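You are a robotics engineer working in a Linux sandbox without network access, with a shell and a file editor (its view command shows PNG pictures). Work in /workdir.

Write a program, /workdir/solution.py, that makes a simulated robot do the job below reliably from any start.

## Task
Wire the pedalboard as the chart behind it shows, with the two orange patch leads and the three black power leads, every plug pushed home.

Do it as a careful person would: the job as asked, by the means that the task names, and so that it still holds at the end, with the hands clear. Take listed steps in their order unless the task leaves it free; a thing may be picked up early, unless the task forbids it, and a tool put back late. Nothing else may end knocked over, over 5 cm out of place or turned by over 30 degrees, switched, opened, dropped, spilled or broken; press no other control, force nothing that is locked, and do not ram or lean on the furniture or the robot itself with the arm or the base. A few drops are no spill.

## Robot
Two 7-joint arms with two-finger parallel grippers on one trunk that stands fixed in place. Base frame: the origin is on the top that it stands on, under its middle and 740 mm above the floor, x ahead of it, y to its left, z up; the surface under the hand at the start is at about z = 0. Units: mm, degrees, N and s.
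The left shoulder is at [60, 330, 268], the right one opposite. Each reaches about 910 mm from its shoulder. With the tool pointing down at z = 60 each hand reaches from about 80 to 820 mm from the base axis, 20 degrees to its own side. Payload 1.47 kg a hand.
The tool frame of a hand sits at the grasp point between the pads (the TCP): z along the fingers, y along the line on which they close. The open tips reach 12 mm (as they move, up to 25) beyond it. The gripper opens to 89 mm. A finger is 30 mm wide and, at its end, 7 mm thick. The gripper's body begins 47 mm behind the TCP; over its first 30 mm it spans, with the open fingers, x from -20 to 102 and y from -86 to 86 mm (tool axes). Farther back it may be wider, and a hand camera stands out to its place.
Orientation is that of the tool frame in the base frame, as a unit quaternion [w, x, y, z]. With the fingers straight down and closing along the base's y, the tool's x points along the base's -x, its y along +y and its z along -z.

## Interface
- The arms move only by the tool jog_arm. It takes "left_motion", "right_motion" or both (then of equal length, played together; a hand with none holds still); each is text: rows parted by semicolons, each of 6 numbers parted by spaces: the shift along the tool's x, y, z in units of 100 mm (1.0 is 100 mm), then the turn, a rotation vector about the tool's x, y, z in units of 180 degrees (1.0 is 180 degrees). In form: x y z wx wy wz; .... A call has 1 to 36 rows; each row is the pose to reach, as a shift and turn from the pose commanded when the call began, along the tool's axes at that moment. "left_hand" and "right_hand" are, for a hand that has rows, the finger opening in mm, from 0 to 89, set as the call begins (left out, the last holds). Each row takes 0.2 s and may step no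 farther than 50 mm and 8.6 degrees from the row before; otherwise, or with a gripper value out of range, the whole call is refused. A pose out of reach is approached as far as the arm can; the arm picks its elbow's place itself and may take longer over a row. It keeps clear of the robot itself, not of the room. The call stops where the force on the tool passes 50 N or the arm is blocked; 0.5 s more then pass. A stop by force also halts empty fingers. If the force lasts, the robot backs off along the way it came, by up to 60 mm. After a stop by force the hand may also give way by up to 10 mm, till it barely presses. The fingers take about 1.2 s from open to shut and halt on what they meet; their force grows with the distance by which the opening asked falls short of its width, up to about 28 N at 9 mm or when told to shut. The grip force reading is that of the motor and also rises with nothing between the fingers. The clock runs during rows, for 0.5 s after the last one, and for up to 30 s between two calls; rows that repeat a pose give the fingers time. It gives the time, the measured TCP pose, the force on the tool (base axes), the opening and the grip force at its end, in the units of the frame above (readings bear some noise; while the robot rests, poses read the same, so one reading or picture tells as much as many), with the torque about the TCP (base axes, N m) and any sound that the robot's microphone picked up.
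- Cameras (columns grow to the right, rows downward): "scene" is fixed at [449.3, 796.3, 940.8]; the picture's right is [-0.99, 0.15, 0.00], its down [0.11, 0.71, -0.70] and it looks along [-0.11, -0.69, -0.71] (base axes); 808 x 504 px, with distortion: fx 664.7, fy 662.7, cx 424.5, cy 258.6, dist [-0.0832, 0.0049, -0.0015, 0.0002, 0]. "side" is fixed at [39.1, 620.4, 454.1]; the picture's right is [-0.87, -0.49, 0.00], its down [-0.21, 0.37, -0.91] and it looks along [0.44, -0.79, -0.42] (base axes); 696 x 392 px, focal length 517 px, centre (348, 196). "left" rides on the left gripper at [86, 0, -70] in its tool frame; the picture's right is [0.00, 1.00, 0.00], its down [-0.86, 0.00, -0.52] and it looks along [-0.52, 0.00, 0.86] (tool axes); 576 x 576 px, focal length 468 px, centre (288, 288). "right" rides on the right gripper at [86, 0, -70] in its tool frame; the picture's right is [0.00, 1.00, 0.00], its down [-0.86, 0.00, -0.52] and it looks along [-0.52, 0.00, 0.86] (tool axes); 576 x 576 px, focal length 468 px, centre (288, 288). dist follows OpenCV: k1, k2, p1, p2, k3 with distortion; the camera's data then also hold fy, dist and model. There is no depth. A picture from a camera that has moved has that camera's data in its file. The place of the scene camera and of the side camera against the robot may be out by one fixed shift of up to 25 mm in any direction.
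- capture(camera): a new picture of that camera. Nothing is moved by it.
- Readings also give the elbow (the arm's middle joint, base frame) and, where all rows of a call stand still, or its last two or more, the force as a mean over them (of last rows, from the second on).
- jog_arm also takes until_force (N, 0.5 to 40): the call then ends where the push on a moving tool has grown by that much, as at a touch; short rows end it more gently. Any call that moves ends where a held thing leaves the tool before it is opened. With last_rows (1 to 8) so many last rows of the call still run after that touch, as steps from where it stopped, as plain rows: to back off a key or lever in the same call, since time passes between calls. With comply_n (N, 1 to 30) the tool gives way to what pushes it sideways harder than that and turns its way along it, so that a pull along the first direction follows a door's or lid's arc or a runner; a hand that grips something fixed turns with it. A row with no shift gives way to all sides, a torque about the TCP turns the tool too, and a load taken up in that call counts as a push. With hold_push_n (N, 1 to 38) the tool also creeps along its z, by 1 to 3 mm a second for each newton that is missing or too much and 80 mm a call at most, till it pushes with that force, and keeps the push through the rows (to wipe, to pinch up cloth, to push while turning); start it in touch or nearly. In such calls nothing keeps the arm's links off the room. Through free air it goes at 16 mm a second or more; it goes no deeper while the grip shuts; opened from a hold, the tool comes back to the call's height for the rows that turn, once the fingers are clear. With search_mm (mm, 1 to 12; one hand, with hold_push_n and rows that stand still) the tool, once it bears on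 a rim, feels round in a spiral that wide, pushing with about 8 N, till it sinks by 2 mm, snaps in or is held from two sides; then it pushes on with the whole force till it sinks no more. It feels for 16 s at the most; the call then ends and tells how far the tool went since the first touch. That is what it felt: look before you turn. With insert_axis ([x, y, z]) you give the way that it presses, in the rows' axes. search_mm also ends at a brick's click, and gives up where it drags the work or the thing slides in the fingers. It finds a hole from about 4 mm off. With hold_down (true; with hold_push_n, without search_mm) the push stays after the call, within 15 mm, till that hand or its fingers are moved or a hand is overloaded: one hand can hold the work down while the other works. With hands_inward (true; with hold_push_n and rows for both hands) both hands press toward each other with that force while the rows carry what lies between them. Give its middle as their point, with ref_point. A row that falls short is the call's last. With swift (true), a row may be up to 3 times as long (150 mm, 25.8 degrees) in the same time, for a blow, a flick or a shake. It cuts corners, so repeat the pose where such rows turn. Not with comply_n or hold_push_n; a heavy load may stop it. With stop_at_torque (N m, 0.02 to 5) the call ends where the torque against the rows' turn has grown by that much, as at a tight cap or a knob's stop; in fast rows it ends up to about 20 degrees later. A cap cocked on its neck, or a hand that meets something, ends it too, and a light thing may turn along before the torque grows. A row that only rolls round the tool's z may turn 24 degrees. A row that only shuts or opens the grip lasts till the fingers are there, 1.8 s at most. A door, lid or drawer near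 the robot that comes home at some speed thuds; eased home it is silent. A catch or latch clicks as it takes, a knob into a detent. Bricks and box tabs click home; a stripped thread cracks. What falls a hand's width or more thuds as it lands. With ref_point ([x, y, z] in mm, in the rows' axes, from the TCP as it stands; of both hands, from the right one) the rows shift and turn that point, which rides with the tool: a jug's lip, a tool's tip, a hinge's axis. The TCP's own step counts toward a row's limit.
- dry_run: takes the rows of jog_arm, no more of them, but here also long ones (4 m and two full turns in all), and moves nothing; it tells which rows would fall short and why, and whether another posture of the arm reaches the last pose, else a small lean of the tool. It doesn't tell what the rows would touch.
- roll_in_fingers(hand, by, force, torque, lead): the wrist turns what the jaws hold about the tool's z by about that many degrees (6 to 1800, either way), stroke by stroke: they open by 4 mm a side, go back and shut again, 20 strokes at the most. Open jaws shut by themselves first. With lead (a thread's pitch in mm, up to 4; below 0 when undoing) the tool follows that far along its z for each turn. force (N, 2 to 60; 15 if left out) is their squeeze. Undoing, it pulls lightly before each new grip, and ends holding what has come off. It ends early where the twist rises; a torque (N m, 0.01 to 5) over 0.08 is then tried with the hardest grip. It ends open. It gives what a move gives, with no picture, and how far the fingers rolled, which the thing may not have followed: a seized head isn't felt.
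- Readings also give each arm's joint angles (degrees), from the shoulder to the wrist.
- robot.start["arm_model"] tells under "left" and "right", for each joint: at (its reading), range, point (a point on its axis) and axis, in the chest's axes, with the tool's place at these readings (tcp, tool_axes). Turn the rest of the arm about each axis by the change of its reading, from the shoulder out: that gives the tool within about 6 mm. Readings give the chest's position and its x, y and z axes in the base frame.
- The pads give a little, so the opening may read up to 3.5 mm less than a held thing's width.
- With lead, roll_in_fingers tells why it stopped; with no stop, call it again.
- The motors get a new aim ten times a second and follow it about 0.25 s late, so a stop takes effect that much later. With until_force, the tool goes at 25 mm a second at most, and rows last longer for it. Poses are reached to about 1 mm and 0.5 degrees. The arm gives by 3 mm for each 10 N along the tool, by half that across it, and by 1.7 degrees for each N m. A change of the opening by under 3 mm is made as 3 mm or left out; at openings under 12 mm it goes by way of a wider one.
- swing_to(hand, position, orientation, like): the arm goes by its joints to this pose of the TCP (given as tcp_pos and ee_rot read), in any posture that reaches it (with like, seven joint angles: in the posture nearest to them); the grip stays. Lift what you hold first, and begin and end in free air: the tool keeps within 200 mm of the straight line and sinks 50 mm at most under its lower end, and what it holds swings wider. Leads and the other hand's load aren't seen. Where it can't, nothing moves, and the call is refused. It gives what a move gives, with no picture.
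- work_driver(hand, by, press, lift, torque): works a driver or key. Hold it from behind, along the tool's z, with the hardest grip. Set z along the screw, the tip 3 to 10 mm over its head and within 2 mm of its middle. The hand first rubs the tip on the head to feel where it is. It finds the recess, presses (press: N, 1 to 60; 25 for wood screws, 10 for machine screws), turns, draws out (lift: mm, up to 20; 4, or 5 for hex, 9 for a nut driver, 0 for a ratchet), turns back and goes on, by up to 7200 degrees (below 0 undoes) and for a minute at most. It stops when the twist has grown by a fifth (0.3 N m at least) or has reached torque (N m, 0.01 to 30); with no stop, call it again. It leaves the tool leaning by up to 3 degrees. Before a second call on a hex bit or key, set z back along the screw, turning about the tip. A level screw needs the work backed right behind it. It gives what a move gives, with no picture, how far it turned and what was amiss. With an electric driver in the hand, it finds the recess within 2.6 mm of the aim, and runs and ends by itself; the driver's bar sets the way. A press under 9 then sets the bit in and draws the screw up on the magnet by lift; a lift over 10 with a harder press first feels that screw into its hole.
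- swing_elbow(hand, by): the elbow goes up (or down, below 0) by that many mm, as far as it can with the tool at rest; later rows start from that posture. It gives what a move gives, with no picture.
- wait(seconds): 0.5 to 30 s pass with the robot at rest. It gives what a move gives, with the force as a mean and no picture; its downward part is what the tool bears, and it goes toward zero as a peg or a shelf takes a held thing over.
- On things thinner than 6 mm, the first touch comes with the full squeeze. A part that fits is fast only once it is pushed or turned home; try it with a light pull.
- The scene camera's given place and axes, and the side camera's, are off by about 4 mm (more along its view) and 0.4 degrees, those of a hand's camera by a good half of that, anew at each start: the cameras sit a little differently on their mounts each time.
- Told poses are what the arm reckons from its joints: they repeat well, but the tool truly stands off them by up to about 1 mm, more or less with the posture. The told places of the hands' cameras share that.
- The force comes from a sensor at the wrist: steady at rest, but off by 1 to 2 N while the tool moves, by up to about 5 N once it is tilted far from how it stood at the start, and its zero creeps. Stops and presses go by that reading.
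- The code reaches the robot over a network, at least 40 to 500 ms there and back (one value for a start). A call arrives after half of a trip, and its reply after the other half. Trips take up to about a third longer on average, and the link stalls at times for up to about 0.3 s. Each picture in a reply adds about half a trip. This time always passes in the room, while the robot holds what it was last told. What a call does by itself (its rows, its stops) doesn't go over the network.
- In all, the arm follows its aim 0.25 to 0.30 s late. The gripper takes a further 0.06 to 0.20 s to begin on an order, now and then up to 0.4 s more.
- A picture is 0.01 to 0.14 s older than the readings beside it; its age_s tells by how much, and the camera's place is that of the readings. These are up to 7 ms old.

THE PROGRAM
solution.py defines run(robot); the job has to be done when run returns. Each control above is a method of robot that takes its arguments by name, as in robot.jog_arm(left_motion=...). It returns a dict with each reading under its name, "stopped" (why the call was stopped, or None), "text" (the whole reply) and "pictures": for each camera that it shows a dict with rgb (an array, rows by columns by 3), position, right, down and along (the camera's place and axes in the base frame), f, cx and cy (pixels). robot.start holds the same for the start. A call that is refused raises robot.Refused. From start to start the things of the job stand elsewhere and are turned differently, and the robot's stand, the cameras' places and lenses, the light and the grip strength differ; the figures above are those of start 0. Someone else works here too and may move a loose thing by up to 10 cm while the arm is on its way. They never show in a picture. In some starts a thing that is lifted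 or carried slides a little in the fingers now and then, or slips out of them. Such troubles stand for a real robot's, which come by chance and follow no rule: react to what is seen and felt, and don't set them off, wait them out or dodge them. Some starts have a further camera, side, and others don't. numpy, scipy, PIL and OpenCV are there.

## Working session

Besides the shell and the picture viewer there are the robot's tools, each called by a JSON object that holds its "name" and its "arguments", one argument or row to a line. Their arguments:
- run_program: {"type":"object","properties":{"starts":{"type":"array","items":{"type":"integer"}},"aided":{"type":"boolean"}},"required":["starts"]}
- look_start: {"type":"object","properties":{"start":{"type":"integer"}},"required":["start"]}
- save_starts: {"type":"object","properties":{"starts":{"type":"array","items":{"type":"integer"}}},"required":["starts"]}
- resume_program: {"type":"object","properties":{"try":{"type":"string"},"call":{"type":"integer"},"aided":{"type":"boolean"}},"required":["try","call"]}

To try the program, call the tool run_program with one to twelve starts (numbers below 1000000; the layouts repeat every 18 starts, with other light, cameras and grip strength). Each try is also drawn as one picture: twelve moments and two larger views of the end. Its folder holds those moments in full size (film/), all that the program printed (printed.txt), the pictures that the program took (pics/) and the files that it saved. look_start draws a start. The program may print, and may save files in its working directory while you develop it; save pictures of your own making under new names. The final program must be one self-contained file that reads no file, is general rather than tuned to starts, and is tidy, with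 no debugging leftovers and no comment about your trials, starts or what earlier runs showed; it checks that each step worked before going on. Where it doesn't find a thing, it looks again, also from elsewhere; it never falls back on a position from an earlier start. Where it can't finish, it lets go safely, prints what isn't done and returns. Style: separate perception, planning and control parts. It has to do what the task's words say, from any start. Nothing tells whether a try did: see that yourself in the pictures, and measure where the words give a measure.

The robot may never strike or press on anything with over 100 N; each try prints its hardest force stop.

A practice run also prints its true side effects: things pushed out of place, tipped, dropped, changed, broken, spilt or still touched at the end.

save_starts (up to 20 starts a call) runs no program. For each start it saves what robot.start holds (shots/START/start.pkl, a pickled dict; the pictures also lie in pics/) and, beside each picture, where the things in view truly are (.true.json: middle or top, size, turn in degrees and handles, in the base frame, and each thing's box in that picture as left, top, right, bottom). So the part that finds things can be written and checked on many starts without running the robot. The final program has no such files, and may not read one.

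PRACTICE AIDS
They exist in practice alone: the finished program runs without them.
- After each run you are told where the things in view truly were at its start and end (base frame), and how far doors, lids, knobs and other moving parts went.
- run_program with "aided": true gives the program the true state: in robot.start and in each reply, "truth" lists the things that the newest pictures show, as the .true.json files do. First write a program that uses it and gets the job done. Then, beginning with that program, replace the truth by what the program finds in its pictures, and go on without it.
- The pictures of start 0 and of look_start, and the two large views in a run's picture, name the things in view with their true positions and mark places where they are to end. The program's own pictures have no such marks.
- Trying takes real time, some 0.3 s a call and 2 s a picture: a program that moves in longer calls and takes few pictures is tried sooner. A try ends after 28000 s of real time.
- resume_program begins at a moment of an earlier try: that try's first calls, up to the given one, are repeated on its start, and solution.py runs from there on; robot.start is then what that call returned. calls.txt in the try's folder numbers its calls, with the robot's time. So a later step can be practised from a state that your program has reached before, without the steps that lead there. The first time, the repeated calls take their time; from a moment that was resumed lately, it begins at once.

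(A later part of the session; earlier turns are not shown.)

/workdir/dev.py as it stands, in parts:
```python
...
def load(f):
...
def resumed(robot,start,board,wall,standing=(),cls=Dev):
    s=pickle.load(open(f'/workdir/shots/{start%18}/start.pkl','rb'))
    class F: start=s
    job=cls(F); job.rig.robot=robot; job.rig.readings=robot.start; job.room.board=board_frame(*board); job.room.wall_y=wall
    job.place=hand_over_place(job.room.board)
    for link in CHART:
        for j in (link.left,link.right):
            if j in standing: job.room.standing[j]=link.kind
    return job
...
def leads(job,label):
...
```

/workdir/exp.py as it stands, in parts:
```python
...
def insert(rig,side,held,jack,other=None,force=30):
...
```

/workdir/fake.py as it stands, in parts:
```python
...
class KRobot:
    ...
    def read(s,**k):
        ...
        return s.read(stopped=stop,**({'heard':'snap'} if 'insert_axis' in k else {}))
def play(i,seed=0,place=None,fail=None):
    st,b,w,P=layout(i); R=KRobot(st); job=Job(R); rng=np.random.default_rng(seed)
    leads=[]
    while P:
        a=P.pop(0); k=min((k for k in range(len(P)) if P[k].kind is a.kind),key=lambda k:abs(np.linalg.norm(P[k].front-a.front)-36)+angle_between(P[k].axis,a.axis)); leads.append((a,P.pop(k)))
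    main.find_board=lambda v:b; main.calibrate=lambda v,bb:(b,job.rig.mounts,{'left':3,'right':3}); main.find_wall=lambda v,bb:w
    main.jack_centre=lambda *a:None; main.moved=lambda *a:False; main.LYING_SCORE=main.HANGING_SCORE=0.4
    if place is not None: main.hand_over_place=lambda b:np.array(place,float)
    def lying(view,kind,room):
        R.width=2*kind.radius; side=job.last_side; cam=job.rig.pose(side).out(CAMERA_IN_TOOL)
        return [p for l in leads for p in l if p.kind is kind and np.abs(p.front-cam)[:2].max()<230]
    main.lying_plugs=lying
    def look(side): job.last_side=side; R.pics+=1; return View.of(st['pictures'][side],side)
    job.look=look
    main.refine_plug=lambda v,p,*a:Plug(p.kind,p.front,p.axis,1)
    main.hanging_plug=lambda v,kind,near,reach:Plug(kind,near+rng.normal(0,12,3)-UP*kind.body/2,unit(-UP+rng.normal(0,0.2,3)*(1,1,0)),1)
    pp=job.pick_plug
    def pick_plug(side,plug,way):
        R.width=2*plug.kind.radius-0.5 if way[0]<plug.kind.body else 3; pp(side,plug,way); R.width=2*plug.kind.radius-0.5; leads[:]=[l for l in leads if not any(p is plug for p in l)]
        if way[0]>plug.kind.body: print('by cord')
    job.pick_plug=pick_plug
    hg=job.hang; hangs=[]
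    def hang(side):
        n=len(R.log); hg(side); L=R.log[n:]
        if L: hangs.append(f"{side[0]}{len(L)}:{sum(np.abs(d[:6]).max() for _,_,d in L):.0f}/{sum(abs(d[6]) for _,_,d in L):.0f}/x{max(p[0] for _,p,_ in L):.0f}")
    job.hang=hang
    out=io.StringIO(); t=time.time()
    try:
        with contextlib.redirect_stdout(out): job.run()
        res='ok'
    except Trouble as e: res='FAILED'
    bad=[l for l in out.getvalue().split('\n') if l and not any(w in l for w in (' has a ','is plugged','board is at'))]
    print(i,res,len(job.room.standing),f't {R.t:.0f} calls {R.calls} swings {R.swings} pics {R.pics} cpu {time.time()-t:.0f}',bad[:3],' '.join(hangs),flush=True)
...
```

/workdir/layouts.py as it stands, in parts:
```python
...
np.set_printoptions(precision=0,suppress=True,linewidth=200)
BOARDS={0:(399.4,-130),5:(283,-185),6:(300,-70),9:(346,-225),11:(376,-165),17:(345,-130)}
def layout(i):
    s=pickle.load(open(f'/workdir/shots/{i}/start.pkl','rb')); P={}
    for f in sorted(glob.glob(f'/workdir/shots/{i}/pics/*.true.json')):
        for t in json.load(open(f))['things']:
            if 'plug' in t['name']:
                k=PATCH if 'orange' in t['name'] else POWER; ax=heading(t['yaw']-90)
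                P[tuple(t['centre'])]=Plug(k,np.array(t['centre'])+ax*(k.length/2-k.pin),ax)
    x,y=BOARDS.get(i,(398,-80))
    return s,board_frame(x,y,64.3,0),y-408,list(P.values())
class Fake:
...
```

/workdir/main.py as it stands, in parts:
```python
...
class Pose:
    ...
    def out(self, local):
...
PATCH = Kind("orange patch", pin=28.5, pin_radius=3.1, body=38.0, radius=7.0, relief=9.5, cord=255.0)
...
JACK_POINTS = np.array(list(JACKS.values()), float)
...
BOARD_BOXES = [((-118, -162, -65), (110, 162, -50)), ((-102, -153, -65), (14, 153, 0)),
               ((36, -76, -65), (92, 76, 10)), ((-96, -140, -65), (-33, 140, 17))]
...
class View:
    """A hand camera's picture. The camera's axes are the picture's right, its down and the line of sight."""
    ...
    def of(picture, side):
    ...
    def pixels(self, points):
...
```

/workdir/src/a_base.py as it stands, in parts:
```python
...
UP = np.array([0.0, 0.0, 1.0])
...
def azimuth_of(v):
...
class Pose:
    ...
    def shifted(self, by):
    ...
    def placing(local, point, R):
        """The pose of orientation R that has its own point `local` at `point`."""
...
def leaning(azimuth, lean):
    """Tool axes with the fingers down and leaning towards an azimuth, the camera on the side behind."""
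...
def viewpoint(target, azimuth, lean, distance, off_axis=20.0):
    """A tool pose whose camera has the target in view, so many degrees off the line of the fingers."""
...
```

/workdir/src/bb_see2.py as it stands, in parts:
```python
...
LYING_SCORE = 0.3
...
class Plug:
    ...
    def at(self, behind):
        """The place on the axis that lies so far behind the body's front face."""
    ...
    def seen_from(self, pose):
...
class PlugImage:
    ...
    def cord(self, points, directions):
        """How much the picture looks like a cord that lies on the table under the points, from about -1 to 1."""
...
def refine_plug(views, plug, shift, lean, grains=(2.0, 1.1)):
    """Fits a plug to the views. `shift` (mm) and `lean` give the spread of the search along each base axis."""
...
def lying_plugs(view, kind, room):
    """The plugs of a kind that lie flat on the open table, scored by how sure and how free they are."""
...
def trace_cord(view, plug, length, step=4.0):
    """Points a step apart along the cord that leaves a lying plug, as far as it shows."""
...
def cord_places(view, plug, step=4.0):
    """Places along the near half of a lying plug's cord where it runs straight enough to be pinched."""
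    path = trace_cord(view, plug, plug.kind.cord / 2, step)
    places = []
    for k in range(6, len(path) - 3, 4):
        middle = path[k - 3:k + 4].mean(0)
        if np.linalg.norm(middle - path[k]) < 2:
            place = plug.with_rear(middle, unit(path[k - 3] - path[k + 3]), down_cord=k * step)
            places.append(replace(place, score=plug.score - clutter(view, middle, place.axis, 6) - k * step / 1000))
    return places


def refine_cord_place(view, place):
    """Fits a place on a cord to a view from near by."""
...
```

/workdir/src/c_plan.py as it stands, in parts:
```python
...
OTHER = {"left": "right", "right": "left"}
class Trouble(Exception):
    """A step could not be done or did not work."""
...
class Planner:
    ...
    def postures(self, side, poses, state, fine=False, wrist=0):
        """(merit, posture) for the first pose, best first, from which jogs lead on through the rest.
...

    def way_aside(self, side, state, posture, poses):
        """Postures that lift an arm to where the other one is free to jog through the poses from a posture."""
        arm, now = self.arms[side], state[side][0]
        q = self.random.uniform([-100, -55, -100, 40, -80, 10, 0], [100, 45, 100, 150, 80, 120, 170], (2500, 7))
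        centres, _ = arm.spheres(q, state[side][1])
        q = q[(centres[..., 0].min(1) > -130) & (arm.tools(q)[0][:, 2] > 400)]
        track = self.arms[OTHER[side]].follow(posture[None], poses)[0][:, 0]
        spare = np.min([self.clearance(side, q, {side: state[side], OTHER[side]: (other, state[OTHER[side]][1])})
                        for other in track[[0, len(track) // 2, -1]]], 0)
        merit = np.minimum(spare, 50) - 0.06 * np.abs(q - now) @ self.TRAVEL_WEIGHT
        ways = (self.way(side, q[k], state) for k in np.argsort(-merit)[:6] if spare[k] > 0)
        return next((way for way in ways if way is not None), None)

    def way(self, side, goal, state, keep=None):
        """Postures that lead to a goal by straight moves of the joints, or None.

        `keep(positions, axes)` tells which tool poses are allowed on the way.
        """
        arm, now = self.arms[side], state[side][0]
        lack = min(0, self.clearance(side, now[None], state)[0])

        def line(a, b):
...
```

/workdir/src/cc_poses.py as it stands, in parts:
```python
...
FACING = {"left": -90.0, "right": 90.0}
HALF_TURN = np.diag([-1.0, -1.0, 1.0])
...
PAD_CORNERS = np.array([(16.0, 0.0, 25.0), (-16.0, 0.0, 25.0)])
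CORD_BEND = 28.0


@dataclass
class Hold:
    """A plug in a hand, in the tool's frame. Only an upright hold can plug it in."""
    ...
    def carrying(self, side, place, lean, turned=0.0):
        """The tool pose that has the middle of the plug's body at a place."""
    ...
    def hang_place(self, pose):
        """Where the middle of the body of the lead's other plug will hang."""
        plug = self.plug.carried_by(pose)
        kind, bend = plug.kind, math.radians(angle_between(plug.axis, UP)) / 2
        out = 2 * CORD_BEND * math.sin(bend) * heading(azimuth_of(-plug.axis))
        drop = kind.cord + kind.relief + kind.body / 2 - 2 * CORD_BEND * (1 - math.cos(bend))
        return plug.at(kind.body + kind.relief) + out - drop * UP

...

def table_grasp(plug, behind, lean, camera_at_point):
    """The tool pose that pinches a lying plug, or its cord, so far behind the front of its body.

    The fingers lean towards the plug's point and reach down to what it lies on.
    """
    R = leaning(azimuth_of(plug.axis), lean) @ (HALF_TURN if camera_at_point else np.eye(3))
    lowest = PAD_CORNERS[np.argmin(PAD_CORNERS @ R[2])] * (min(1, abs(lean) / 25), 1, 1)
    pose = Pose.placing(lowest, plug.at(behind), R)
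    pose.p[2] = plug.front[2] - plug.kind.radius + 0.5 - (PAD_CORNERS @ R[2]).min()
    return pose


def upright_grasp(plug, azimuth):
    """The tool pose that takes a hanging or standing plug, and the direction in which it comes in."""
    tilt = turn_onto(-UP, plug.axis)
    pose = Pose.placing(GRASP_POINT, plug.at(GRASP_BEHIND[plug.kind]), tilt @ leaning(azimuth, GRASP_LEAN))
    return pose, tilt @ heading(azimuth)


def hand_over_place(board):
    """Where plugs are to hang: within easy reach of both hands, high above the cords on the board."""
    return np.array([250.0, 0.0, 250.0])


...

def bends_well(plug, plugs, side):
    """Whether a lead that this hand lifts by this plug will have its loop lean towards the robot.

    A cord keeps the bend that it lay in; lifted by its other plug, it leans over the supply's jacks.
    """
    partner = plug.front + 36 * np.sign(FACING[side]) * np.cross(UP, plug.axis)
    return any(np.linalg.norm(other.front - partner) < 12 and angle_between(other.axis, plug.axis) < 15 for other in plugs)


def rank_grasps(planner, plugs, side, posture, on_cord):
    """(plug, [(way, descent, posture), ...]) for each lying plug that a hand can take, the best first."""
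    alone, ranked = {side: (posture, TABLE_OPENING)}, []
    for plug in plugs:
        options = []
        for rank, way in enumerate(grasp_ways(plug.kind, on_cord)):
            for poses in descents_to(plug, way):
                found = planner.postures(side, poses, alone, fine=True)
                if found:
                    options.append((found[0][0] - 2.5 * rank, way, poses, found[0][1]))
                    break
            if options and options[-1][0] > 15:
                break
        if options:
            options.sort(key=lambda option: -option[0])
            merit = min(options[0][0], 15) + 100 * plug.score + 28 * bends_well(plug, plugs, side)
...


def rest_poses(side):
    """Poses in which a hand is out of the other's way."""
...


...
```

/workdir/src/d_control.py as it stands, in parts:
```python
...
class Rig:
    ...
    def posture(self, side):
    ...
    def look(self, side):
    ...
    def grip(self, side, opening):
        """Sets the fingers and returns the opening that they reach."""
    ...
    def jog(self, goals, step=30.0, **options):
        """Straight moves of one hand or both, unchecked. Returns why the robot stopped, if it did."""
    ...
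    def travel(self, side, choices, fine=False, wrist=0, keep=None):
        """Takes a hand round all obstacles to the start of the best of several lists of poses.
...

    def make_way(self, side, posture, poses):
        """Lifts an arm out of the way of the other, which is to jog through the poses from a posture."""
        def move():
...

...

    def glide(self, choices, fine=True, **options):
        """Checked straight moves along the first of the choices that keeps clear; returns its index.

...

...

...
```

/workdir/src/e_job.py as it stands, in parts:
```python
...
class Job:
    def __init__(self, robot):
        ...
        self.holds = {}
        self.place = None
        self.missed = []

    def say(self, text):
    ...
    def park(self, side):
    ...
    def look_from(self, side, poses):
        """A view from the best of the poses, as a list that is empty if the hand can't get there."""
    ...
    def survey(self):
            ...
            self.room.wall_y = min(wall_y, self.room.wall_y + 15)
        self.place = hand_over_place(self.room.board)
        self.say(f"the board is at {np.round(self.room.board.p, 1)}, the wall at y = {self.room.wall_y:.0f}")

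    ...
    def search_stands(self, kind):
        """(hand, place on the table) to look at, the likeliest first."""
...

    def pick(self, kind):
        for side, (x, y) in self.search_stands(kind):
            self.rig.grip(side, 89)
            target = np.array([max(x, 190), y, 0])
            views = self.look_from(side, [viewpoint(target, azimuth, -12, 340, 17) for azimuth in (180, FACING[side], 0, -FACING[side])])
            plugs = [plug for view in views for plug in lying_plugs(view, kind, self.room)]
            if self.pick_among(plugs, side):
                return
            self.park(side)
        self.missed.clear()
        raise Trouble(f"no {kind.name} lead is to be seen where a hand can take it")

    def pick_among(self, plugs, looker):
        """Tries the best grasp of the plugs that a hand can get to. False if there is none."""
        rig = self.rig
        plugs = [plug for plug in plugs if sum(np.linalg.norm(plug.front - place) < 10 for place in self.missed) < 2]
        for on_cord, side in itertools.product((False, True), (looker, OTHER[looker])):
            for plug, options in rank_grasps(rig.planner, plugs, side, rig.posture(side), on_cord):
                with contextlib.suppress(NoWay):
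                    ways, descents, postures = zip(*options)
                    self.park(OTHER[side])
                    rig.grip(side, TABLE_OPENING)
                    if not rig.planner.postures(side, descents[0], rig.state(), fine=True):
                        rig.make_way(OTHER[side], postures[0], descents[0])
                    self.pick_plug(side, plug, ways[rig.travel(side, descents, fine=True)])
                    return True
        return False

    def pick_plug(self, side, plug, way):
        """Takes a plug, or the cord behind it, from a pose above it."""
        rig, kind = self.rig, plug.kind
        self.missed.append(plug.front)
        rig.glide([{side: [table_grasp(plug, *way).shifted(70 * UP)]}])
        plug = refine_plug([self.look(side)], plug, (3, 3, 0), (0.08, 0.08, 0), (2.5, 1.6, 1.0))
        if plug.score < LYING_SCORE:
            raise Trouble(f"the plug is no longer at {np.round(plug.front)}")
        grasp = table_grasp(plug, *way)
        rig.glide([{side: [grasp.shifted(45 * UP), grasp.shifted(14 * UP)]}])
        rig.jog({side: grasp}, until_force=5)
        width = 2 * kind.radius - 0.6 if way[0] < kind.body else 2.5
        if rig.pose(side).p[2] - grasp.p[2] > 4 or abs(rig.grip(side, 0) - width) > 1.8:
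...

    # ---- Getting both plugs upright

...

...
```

View /workdir/tmp/tc.png

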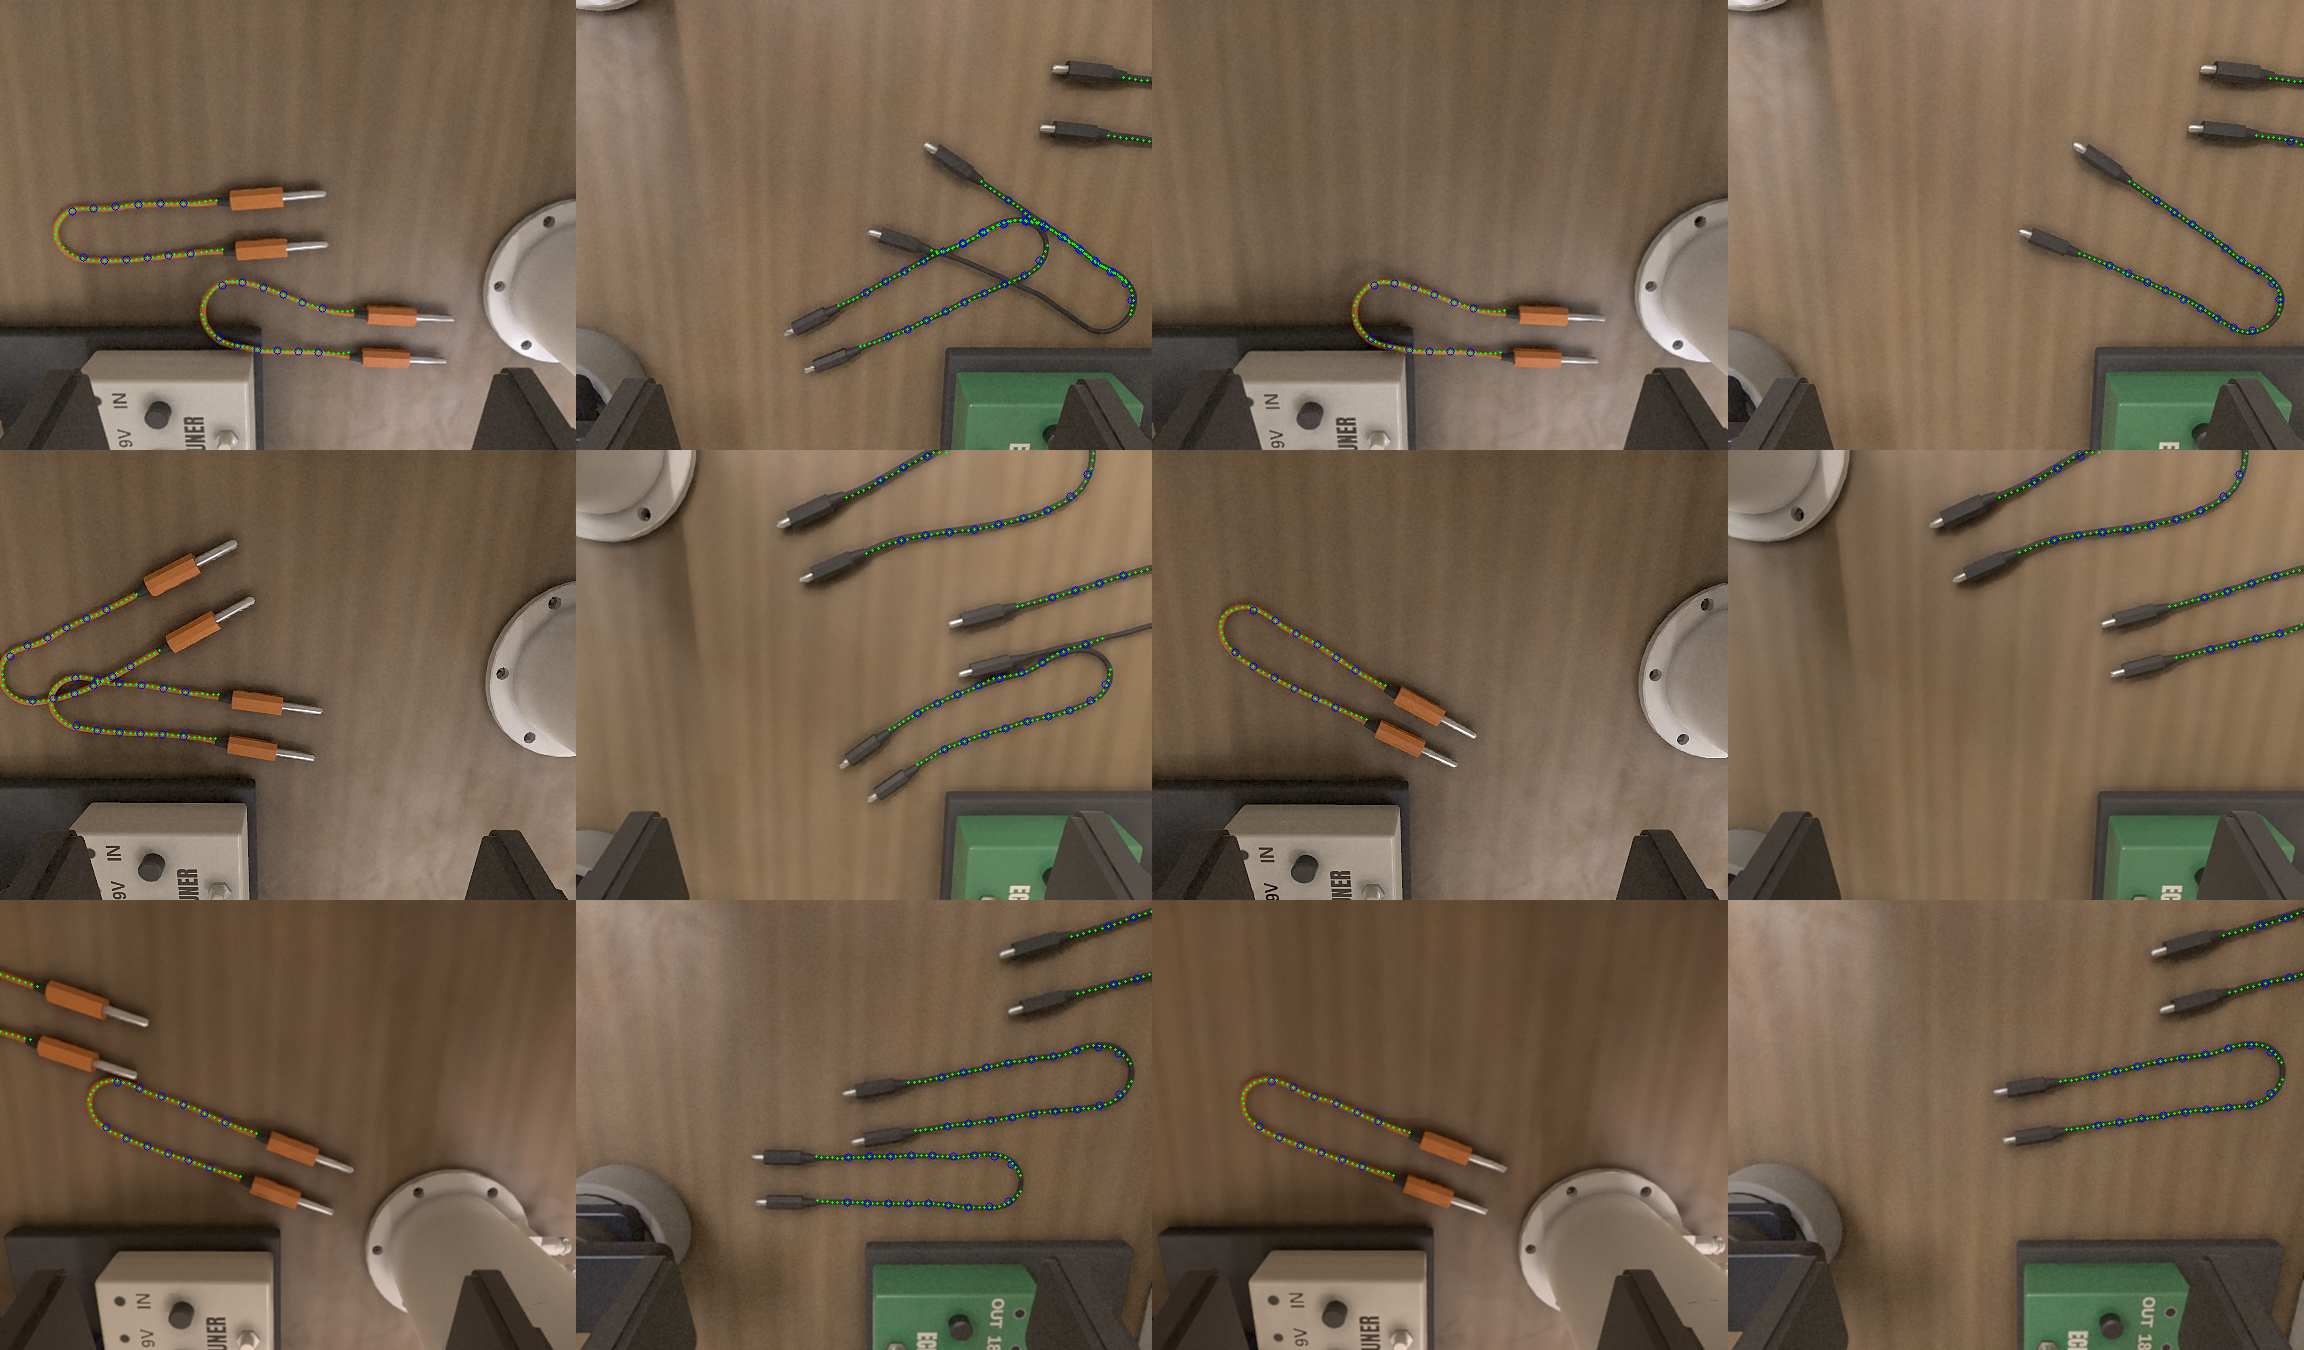

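```bash
cd /workdir && python3 - <<'E'
p='src/c_plan.py'; s=open(p).read()
s=s.replace(s[s.index('    def way_aside'):s.index('    def way(self')],'')
open(p,'w').write(s)
p='src/d_control.py'; s=open(p).read()
s=s.replace(s[s.index('    def make_way'):s.index('    def glide(')],'')
open(p,'w').write(s)

p='src/bb_see2.py'; s=open(p).read()
s=s.replace('''    """Places along the near half of a lying plug's cord where it runs straight enough to be pinched."""
    path = trace_cord(view, plug, plug.kind.cord / 2, step)''','''    """Places on a lying plug's cord that are straight enough to pinch and leave enough of it between two hands."""
    path = trace_cord(view, plug, min(plug.kind.cord - 150, 135), step)''')
open(p,'w').write(s)

p='src/cc_poses.py'; s=open(p).read()
s=s.replace('''        drop = kind.cord + kind.relief + kind.body / 2 - 2 * CORD_BEND * (1 - math.cos(bend))
        return plug.at(kind.body + kind.relief) + out - drop * UP''','''        drop = kind.cord - plug.down_cord + kind.relief + kind.body / 2 - 2 * CORD_BEND * (1 - math.cos(bend))
        return plug.rear + out - drop * UP''')
old=s[s.index('def table_grasp'):s.index('def upright_grasp')]
s=s.replace(old,'''def table_grasp(plug, lean, camera_at_point):
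    """The tool pose that pinches a lying plug's body, or a place on a cord.

    The fingers lean towards the plug's point and reach down to what it lies on.
    """
    R = leaning(azimuth_of(plug.axis), lean) @ (HALF_TURN if camera_at_point else np.eye(3))
    lowest = PAD_CORNERS[np.argmin(PAD_CORNERS @ R[2])] * (min(1, abs(lean) / 25), 1, 1)
    pose = Pose.placing(lowest, plug.rear if plug.down_cord else plug.at(plug.kind.body / 2), R)
    pose.p[2] = plug.front[2] - plug.kind.radius + 0.5 - (PAD_CORNERS @ R[2]).min()
    return pose


''')
old=s[s.index('def hand_over_place'):s.index('def bends_well')]
s=s.replace(old,'')
s=s.replace('''CORD_BEND = 28.0
''','''CORD_BEND = 28.0
TABLE_OPENING = 27.0
# Where plugs are to hang: within easy reach of both hands, high above the cords on the board.
HAND_OVER = np.array([250.0, 0.0, 250.0])
''')
old=s[s.index('def rank_grasps'):s.index('def rest_poses')]
s=s.replace(old,'''def grasp_options(planner, plug, side, posture):
    """(merit, lean and camera side, descent) for the ways in which a hand can take a lying plug, the best first."""
    options = []
    leans = (0, -8, 8) if plug.down_cord else (0, 15, 30, -18, 42)
    for rank, way in enumerate(itertools.product(leans, (False, True))):
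        grasp = table_grasp(plug, *way)
        for descent in ([grasp.shifted(height * UP), grasp] for height in (70, 190)):
            found = planner.postures(side, descent, {side: (posture, TABLE_OPENING)}, fine=True)
            if found:
                options.append((found[0][0] - 2.5 * rank, way, descent))
                break
        if options and options[-1][0] > 15:
            break
    return sorted(options, key=lambda option: -option[0])


def rank_grasps(planner, plugs, side, posture):
    """(plug, its grasp options) for the lying plugs that a hand can take, the best first."""
    ranked = []
    for plug in sorted(plugs, key=lambda plug: -plug.score):
        options = grasp_options(planner, plug, side, posture) if len(ranked) < 6 else []
        if options:
            ranked.append((min(options[0][0], 15) + 100 * plug.score + 28 * bends_well(plug, plugs, side), plug, options))
    return [entry[1:] for entry in sorted(ranked, key=lambda entry: -entry[0])]


''')
open(p,'w').write(s)

p='src/e_job.py'; s=open(p).read()
s=s.replace('        self.place = None\n','').replace('        self.place = hand_over_place(self.room.board)\n','').replace('self.place','HAND_OVER')
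old=s[s.index('    def pick(self'):s.index('    # ---- Getting both plugs upright')]
s=s.replace(old,'''    def pick(self, kind):
        for side, (x, y) in self.search_stands(kind):
            self.rig.grip(side, 89)
            target = np.array([max(x, 190), y, 0])
            poses = [viewpoint(target, azimuth, -12, 340, 17) for azimuth in (180, FACING[side], 0, -FACING[side])]
            for view in self.look_from(side, poses):
                plugs = lying_plugs(view, kind, self.room)
                if self.pick_among(plugs, side) or self.pick_among([place for plug in plugs for place in cord_places(view, plug)], side):
                    return
            self.park(side)
        self.missed.clear()
        raise Trouble(f"no {kind.name} lead is to be seen where a hand can take it")

    def pick_among(self, plugs, looker):
        """Tries the best grasp of the plugs that a hand can get to. False if there is none."""
        rig = self.rig
        plugs = [plug for plug in plugs if sum(np.linalg.norm(plug.front - place) < 10 for place in self.missed) < 2]
        for side in (looker, OTHER[looker]):
            for plug, options in rank_grasps(rig.planner, plugs, side, rig.posture(side)):
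                _, ways, descents = zip(*options)
                with contextlib.suppress(NoWay):
                    self.park(OTHER[side])
                    rig.grip(side, TABLE_OPENING)
                    self.pick_plug(side, plug, ways[rig.travel(side, descents, fine=True)])
                    return True
        return False

    def pick_plug(self, side, plug, way):
        """Takes a plug, or a place on its cord, from a pose above it."""
        rig, kind = self.rig, plug.kind
        self.missed.append(plug.front)
        rig.glide([{side: [table_grasp(plug, *way).shifted(70 * UP)]}])
        view = self.look(side)
        if plug.down_cord:
            plug, width = refine_cord_place(view, plug), 2.5
        else:
            plug, width = refine_plug([view], plug, (3, 3, 0), (0.08, 0.08, 0), (2.5, 1.6, 1.0)), 2 * kind.radius - 0.6
        if plug.score < LYING_SCORE:
            raise Trouble(f"the lead is no longer at {np.round(plug.rear)}")
        grasp = table_grasp(plug, *way)
        rig.glide([{side: [grasp.shifted(45 * UP), grasp.shifted(14 * UP)]}])
        rig.jog({side: grasp}, until_force=5)
        if rig.pose(side).p[2] - grasp.p[2] > 4 or abs(rig.grip(side, 0) - width) > 1.8:
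            rig.grip(side, TABLE_OPENING)
            rig.jog({side: grasp.shifted(70 * UP)})
            raise Trouble(f"the fingers did not get hold of the lead at {np.round(plug.rear)}")
        self.holds[side] = Hold(plug.seen_from(rig.pose(side)), upright=False)
        self.say(f"the {side} hand has taken up the {kind.name} lead")
        rig.jog({side: grasp.shifted(70 * UP)})

''')
s=s.replace("HAND_OVER[2] + hold.plug.kind.cord - 80) - 30","HAND_OVER[2] + hold.plug.kind.cord - hold.plug.down_cord - 80) - 30")
s=s.replace("side: [hold.carrying(side, HAND_OVER + 25 * back + slack * UP, lean)]}","side: [hold.carrying(side, HAND_OVER + 25 * back + (slack + hold.plug.down_cord) * UP, lean)]}")
open(p,'w').write(s)

p='fake.py'; s=open(p).read()
s=s.replace("    if place is not None: main.hand_over_place=lambda b:np.array(place,float)\n","""    def trace(view,plug,length,step=4.0):
        if i==9 and plug.kind is PATCH and plug.front[1]>-400:
            import json; from PIL import Image
            d=json.load(open('/workdir/shots/9/pics/000_side.json')); d['rgb']=np.array(Image.open('/workdir/shots/9/pics/000_side.png').convert('RGB'))
            return TRACE(View.of(d,'left'),plug,length,step)
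        return plug.rear-np.arange(0,length+1,step)[:,None]*plug.axis
    main.trace_cord=trace; main.clutter=lambda *a:0; main.refine_cord_place=lambda v,p:replace(p,score=1)
""").replace("def play(","TRACE=main.trace_cord\ndef play(")
old=s[s.index("        R.width=2*plug.kind.radius-0.5 if way"):s.index("    job.pick_plug=pick_plug")]
s=s.replace(old,"""        R.width=3 if plug.down_cord else 2*plug.kind.radius-0.5; pp(side,plug,way); R.width=2*plug.kind.radius-0.5
        leads.remove(min((l for l in leads if l[0].kind is plug.kind),key=lambda l:min(np.linalg.norm(p.rear-plug.down_cord*p.axis-plug.rear) for p in l)) ) if 0 else leads.pop(min((k for k,l in enumerate(leads) if l[0].kind is plug.kind),key=lambda k:min(np.linalg.norm(p.rear-plug.down_cord*p.axis-plug.rear) for p in leads[k])))
        if plug.down_cord: print('by cord',side,plug.down_cord,plug.rear,way)
""").replace("(' has a ',","(' has a ','has taken',")
open(p,'w').write(s)
p='dev.py'; s=open(p).read()
s=s.replace("    job.place=hand_over_place(job.room.board)\n","")
open(p,'w').write(s)
E
sh build.sh; python3 fake.py 9 & python3 fake.py 6; wait
```

```text
6 ok 10 t 510 calls 307 swings 100 pics 68 cpu 22 ['by cord left 40.0 [162.  26.   6.] (0, False)'] r1:24/63/x250 l1:34/93/x250 r2:63/35/x267 l1:40/69/x250 l1:18/100/x250
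9 ok 8 t 899 calls 562 swings 313 pics 142 cpu 167 ['262 s: no orange patch lead is to be seen where a hand can take it', '300 s: no orange patch lead is to be seen where a hand can take it', '338 s: no orange patch lead is to be seen where a hand can take it'] r3:75/35/x314 l1:16/106/x250 l1:21/131/x250 l1:26/109/x250
```

```bash
cd /workdir && cat > tmp/l9f.py <<'E'
import sys; sys.path.insert(0,'/workdir')
from layouts import *
from PIL import Image
st,b,w,P=layout(9)
d=json.load(open('/workdir/shots/9/pics/000_side.json')); d['rgb']=np.array(Image.open('/workdir/shots/9/pics/000_side.png').convert('RGB'))
v=View.of(d,'left')
im=v.rgb.astype(np.uint8)[:,:,::-1].copy(); im=cv2.resize(im,None,fx=4,fy=4,interpolation=cv2.INTER_CUBIC)
def dot(p,c):
    for q in v.pixels(np.atleast_2d(p)): cv2.circle(im,tuple(int(round(4*a+1.5)) for a in q),2,c,-1)
for p in P[:2]:
    p2=refine_plug([v],p,(8,8,0),(0.08,0.08,0),(4,3,2)); off=p.front-p2.front; print(off,p2.score)
    if p is P[0]: o=off
    path=trace_cord(v,replace(p,front=p.front-o),130); print((path+o)[::3,:2].tolist().__repr__()[:0],(path+o)[::3,:2].T); dot(path,(0,255,0)); dot(p.rear,(255,0,0))
dot(b.out(JACK_POINTS)-o,(0,0,255))
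for lo,hi in BOARD_BOXES[:2]: dot(b.out([(x,y,hi[2]) for x in (lo[0],hi[0]) for y in (lo[1],hi[1])])-o,(255,255,0))
cv2.imwrite('tmp/z9.png',im[300:1100,1000:2000])
E
python3 tmp/l9f.py
```

```text
[  9. -17.   0.] 0.4564213752746582
 [[ 214.  225.  234.  238.  245.  255.  266.  277.  288.  299.  307.]
 [-319. -324. -333. -344. -353. -360. -365. -370. -373. -378. -387.]]
[  7. -19.   0.] 0.36375975608825684
 [[ 207.  219.  229.  239.  248.  258.  267.  276.  286.  298.  308.]
 [-354. -358. -363. -369. -377. -385. -393. -401. -407. -408. -402.]]
```

View /workdir/tmp/z9.png

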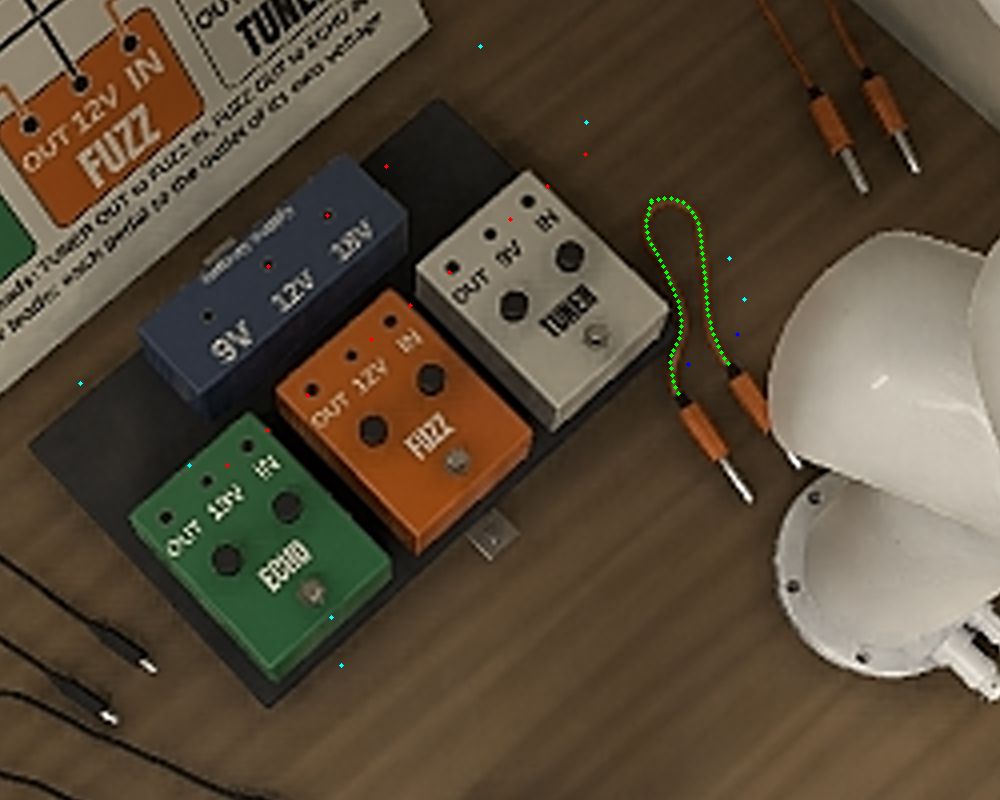

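```bash
cd /workdir && sed -i 's/9:(346,-225)/9:(346,-180)/' layouts.py && sed -i 's/    return s,board_frame(x,y,64.3,0),y-408/    return s,board_frame(x,y,64.3,0),y-408-25*(i==9)/' layouts.py && python3 - <<'E'
p='/workdir/fake.py'; s=open(p).read()
s=s.replace("return TRACE(View.of(d,'left'),plug,length,step)","o=np.array([8,-18,0]); return TRACE(View.of(d,'left'),replace(plug,front=plug.front-o),length,step)+o")
open(p,'w').write(s)
E
python3 fake.py 9 & python3 tmp/l9e.py; wait
```

```text
9 ok 10 t 518 calls 309 swings 102 pics 68 cpu 16 [] r3:75/35/x314 l1:22/131/x250 r1:33/62/x250 l1:26/109/x250 l1:14/101/x250Traceback (most recent call last):
  File "/workdir/tmp/l9e.py", line 15, in <module>
    g=table_grasp(p2,19,lean,cam)
TypeError: table_grasp() takes 3 positional arguments but 4 were given
```

```bash
cd /workdir && printf "import sys; sys.path.insert(0,'/workdir')\nfrom dev import run\n" > solution.py && python3 -c "import solution"
```

```text
(no output)
```

{"name": "run_program", "arguments": {
  "starts": [27,24,25,30],
  "aided": true
}}

```text
start 27: the program ran to its end; ended at 1066 s after 586 calls; force stops 1, the hardest at 53 N; side effects: none; picture: runs/019_start27/film.png
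truly, at the start (base frame, mm): orange patch lead middle [259.0, -369.0, 4.0]; orange patch plug middle [177.0, -311.0, 7.0], turned -102.0 degrees; orange patch plug middle [170.0, -346.0, 7.0], turned -102.0 degrees; orange patch lead middle [349.0, -561.0, 3.0]; orange patch plug middle [264.0, -508.0, 7.0], turned -112.0 degrees; orange patch plug middle [250.0, -542.0, 7.0], turned -112.0 degrees; black power lead middle [422.0, 61.0, 3.0]; black power plug middle [315.0, 56.0, 6.0], turned -78.0 degrees; black power plug middle [323.0, 21.0, 6.0], turned -78.0 degrees; black power lead middle [282.0, 80.0, 3.0]; black power plug middle [179.0, 53.0, 6.0], turned -66.0 degrees; black power plug middle [194.0, 20.0, 6.0], turned -66.0 degrees; black power lead middle [266.0, 246.0, 4.0]; black power plug middle [164.0, 210.0, 6.0], turned -57.0 degrees; black power plug middle [184.0, 180.0, 6.0], turned -57.0 degrees; wiring chart middle [586.0, -166.0, 133.0], turned -90.0 degrees
truly, at the end (base frame, mm): orange patch lead middle [377.0, -142.0, 123.0]; orange patch plug middle [348.0, -102.0, 72.0], turned -178.0 degrees; orange patch plug middle [348.0, -150.0, 72.0], turned -34.0 degrees; orange patch lead middle [306.0, -239.0, 119.0]; orange patch plug middle [348.0, -258.0, 72.0], turned 12.0 degrees; orange patch plug middle [348.0, -210.0, 72.0], turned -167.0 degrees; black power lead middle [420.0, -139.0, 110.0]; black power plug middle [348.0, -72.0, 78.0], turned 177.0 degrees; black power plug middle [417.0, -224.0, 89.0], turned 7.0 degrees; black power lead middle [337.0, -237.0, 103.0]; black power plug middle [385.0, -268.0, 32.0], turned 44.0 degrees; black power plug middle [348.0, -180.0, 78.0], turned -119.0 degrees; black power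 lead middle [337.0, -195.0, 125.0]; black power plug middle [348.0, -288.0, 78.0], turned 26.0 degrees; black power plug middle [417.0, -135.0, 88.0], turned -151.0 degrees; white shipping box lid flap middle [320.0, 267.0, 2.0], turned to -0.0 degrees (shut 90.0, open 0.0)
truly, parts that move: white shipping box lid flap turns from 90 (shut) to 0 (open) degrees: -0 at the start, -0 to -0 on the way, -0 at the end; white shipping box right lid wing turns from 90 (shut) to 0 (open) degrees: 0 at the start, 0 to 0 on the way, 0 at the end
_____________________________________________________________________________________________________________________________________________________________________________________________________________________________________________________________________________________________________________________________________________________________________________________________________________________________________________________________________________________________________________________________________________________________________________________________________________________________________________________________________________________________________________________________________________________________________________________________________________________________________________________________________________________________________________________________________________________________________________________________________________________________________________________________________________________________________________________________________________________________________________________________________________________________________________________________________________________________________________________________________________________________________________________________________________________________________________________________________________________________________________________________________________________________________________________________________________________________________________________________________________________________________________________________________________________________________________________________________________________________________________________________________________________________________________________________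______________________________________________________________________________________________________________________________________________________________________________________________________________________________________________________________________________________________________________________________________________________________________________________________________________________________________________________________________________________________________________________________________________________________________________________________________________________________________________________________________

start 24: the program ran to its end; ended at 1221 s after 709 calls; force stops 1, the hardest at 50 N; side effects: none; picture: runs/019_start24/film.png
truly, at the start (base frame, mm): orange patch lead middle [385.0, -309.0, 3.0]; orange patch plug middle [285.0, -294.0, 7.0], turned -89.0 degrees; orange patch plug middle [286.0, -330.0, 7.0], turned -89.0 degrees; orange patch lead middle [248.0, -428.0, 3.0]; orange patch plug middle [163.0, -374.0, 7.0], turned -112.0 degrees; orange patch plug middle [149.0, -407.0, 7.0], turned -112.0 degrees; black power lead middle [189.0, 90.0, 3.0]; black power plug middle [102.0, 70.0, 6.0], turned -97.0 degrees; black power plug middle [98.0, 34.0, 6.0], turned -97.0 degrees; black power lead middle [205.0, 170.0, 3.0]; black power plug middle [102.0, 199.0, 6.0], turned -96.0 degrees; black power plug middle [98.0, 164.0, 6.0], turned -96.0 degrees; black power lead middle [271.0, 298.0, 3.0]; black power plug middle [165.0, 310.0, 6.0], turned -87.0 degrees; black power plug middle [167.0, 274.0, 6.0], turned -87.0 degrees; wiring chart middle [539.0, -49.0, 133.0], turned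 -89.0 degrees
truly, at the end (base frame, mm): orange patch lead middle [338.0, -44.0, 129.0]; orange patch plug middle [298.0, -2.0, 72.0], turned -143.0 degrees; orange patch plug middle [298.0, -50.0, 72.0], turned 15.0 degrees; orange patch lead middle [256.0, -135.0, 113.0]; orange patch plug middle [298.0, -158.0, 72.0], turned 41.0 degrees; orange patch plug middle [298.0, -110.0, 72.0], turned 172.0 degrees; black power lead middle [178.0, -81.0, 51.0]; black power plug middle [232.0, -11.0, 72.0], turned -154.0 degrees; black power plug middle [239.0, -79.0, 84.0], turned 45.0 degrees; black power lead middle [292.0, -105.0, 93.0]; black power plug middle [367.0, -80.0, 88.0], turned 33.0 degrees; black power plug middle [298.0, -80.0, 78.0], turned -130.0 degrees; black power lead middle [290.0, -97.0, 121.0]; black power plug middle [298.0, -189.0, 79.0], turned 42.0 degrees; black power plug middle [367.0, -35.0, 88.0], turned -132.0 degrees; white shipping box lid flap middle [270.0, 367.0, 2.0], turned to 0.0 degrees (shut 90.0, open 0.0)
truly, parts that move: white shipping box lid flap turns from 90 (shut) to 0 (open) degrees: 0 at the start, 0 to 0 on the way, 0 at the end; white shipping box lid turns from 90 (shut) to 0 (open) degrees: 0 at the start, 0 to 0 on the way, 0 at the end
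________________________________________________________________________________________________________________________________________________________________________________________________________________________________________________________________________________________________________________________________________________________________________________________________________________________________________________________________________________________________________________________________________________________________________________________________________________________________________________________________________________________________________________________________________________________________________________________________________________________________________________________________________________________________________________________________________________________________________________________________________________________________________________________________________________________________________________________________________________________________________________________________________________________________________________________________________________________________________________________________________________________________________________________________________________________________________________________________________________________________________________________________________________________________________________________________________________________________________________________________________________________________________________________________________________________________________________________________________________________________________________________________________________________________________________________________________________________________________________________________________________________________________________________________________________________________________________________________________________________________________________________________________________________________________________________________________________________________________________________________________________________________________________________________________________________________________________________________________________________________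___________________________________________________________________________________________________

start 25: the program ran to its end; ended at 991 s after 533 calls; force stops 0; side effects: none; picture: runs/019_start25/film.png
truly, at the start (base frame, mm): orange patch lead middle [300.0, -280.0, 3.0]; orange patch plug middle [209.0, -235.0, 7.0], turned -106.0 degrees; orange patch plug middle [199.0, -270.0, 7.0], turned -106.0 degrees; orange patch lead middle [269.0, -422.0, 3.0]; orange patch plug middle [202.0, -347.0, 7.0], turned -128.0 degrees; orange patch plug middle [179.0, -375.0, 7.0], turned -128.0 degrees; black power lead middle [245.0, 81.0, 3.0]; black power plug middle [151.0, 31.0, 6.0], turned -54.0 degrees; black power plug middle [172.0, 2.0, 6.0], turned -54.0 degrees; black power lead middle [304.0, 198.0, 3.0]; black power plug middle [205.0, 159.0, 6.0], turned -59.0 degrees; black power plug middle [223.0, 128.0, 6.0], turned -59.0 degrees; black power lead middle [333.0, 291.0, 3.0]; black power plug middle [232.0, 253.0, 6.0], turned -59.0 degrees; black power plug middle [252.0, 223.0, 6.0], turned -59.0 degrees; wiring chart middle [644.0, -96.0, 133.0], turned -90.0 degrees
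truly, at the end (base frame, mm): orange patch lead middle [373.0, -48.0, 101.0]; orange patch plug middle [398.0, -50.0, 72.0], turned 38.0 degrees; orange patch plug middle [398.0, -2.0, 72.0], turned -179.0 degrees; orange patch lead middle [358.0, -140.0, 108.0]; orange patch plug middle [398.0, -158.0, 72.0], turned 36.0 degrees; orange patch plug middle [398.0, -110.0, 72.0], turned -178.0 degrees; black power lead middle [387.0, -107.0, 100.0]; black power plug middle [467.0, -80.0, 88.0], turned 41.0 degrees; black power plug middle [397.0, -81.0, 79.0], turned -122.0 degrees; black power lead middle [391.0, -100.0, 110.0]; black power plug middle [398.0, -188.0, 78.0], turned 33.0 degrees; black power plug middle [466.0, -36.0, 89.0], turned -118.0 degrees; black power lead middle [387.0, -68.0, 122.0]; black power plug middle [467.0, -125.0, 88.0], turned 34.0 degrees; black power plug middle [398.0, 28.0, 78.0], turned -138.0 degrees; white shipping box lid flap middle [371.0, 368.0, 2.0], turned to 0.0 degrees (shut 90.0, open 0.0)
truly, parts that move: white shipping box lid flap turns from 90 (shut) to 0 (open) degrees: 0 at the start, 0 to 0 on the way, 0 at the end; white shipping box right lid wing turns from 90 (shut) to 0 (open) degrees: 0 at the start, 0 to 0 on the way, 0 at the end
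________________________________________________________________________________________________________________________________________________________________________________________________________________________________________________________________________________________________________________________________________________________________________________________________________________________________________________________________________________________________________________________________________________________________________________________________________________________________________________________________________________________________________________________________________________________________________________________________________________________________________________________________________________________________________________________________________________________________________________________________________________________________________________________________________________________________________________________________________________________________________________________________________________________________________________________________________________________________________________________________________________________________________________________________________________________________________________________________________________________________________________________________________________________________________________________________________________________________________________________________________________________________________________________________________________________________________________________________________________________________________________________________________________________________________________________________________________________________________________________________________________________________________________________________________________________________________________________________________________________________________________________________________________________________________________________________________________________________________________________________________________________________________________________________________________________________________________________________________________________________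___________________________________________________________________________________________________

start 30: the program ran to its end; ended at 1122 s after 547 calls; force stops 0; side effects: none; picture: runs/019_start30/film.png
truly, at the start (base frame, mm): orange patch lead middle [274.0, -265.0, 3.0]; orange patch plug middle [172.0, -262.0, 7.0], turned -75.0 degrees; orange patch plug middle [181.0, -296.0, 7.0], turned -75.0 degrees; orange patch lead middle [440.0, -404.0, 3.0]; orange patch plug middle [339.0, -410.0, 7.0], turned -77.0 degrees; orange patch plug middle [347.0, -445.0, 7.0], turned -77.0 degrees; black power lead middle [494.0, 86.0, 22.0]; black power plug middle [420.0, 158.0, 6.0], turned -121.0 degrees; black power plug middle [401.0, 127.0, 6.0], turned -120.0 degrees; black power lead middle [347.0, 173.0, 3.0]; black power plug middle [245.0, 145.0, 6.0], turned -65.0 degrees; black power plug middle [260.0, 112.0, 6.0], turned -65.0 degrees; black power lead middle [275.0, 253.0, 3.0]; black power plug middle [172.0, 226.0, 6.0], turned -66.0 degrees; black power plug middle [186.0, 193.0, 6.0], turned -66.0 degrees; wiring chart middle [638.0, -65.0, 133.0], turned -88.0 degrees
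truly, at the end (base frame, mm): orange patch lead middle [438.0, -44.0, 125.0]; orange patch plug middle [398.0, -2.0, 72.0], turned -154.0 degrees; orange patch plug middle [398.0, -50.0, 72.0], turned -12.0 degrees; orange patch lead middle [354.0, -137.0, 119.0]; orange patch plug middle [398.0, -158.0, 72.0], turned 44.0 degrees; orange patch plug middle [398.0, -110.0, 72.0], turned 173.0 degrees; black power lead middle [386.0, -64.0, 120.0]; black power plug middle [467.0, -125.0, 89.0], turned 45.0 degrees; black power plug middle [398.0, 28.0, 78.0], turned -116.0 degrees; black power lead middle [399.0, -204.0, 59.0]; black power plug middle [389.0, -357.0, 6.0], turned -127.0 degrees; black power plug middle [398.0, -80.0, 79.0], turned -94.0 degrees; black power lead middle [390.0, -95.0, 124.0]; black power plug middle [398.0, -188.0, 78.0], turned 34.0 degrees; black power plug middle [467.0, -35.0, 88.0], turned -127.0 degrees; white shipping box lid flap middle [370.0, 367.0, 2.0], turned to 0.0 degrees (shut 90.0, open 0.0)
truly, parts that move: white shipping box lid flap turns from 90 (shut) to 0 (open) degrees: 0 at the start, 0 to 0 on the way, 0 at the end; white shipping box right lid wing turns from 90 (shut) to 0 (open) degrees: 0 at the start, 0 to 0 on the way, 0 at the end
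________________________________________________________________________________________________________________________________________________________________________________________________________________________________________________________________________________________________________________________________________________________________________________________________________________________________________________________________________________________________________________________________________________________________________________________________________________________________________________________________________________________________________________________________________________________________________________________________________________________________________________________________________________________________________________________________________________________________________________________________________________________________________________________________________________________________________________________________________________________________________________________________________________________________________________________________________________________________________________________________________________________________________________________________________________________________________________________________________________________________________________________________________________________________________________________________________________________________________________________________________________________________________________________________________________________________________________________________________________________________________________________________________________________________________________________________________________________________________________________________________________________________________________________________________________________________________________________________________________________________________________________________________________________________________________________________________________________________________________________________________________________________________________________________________________________________________________________________________________________________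___________________________________________________________________________________________________
```

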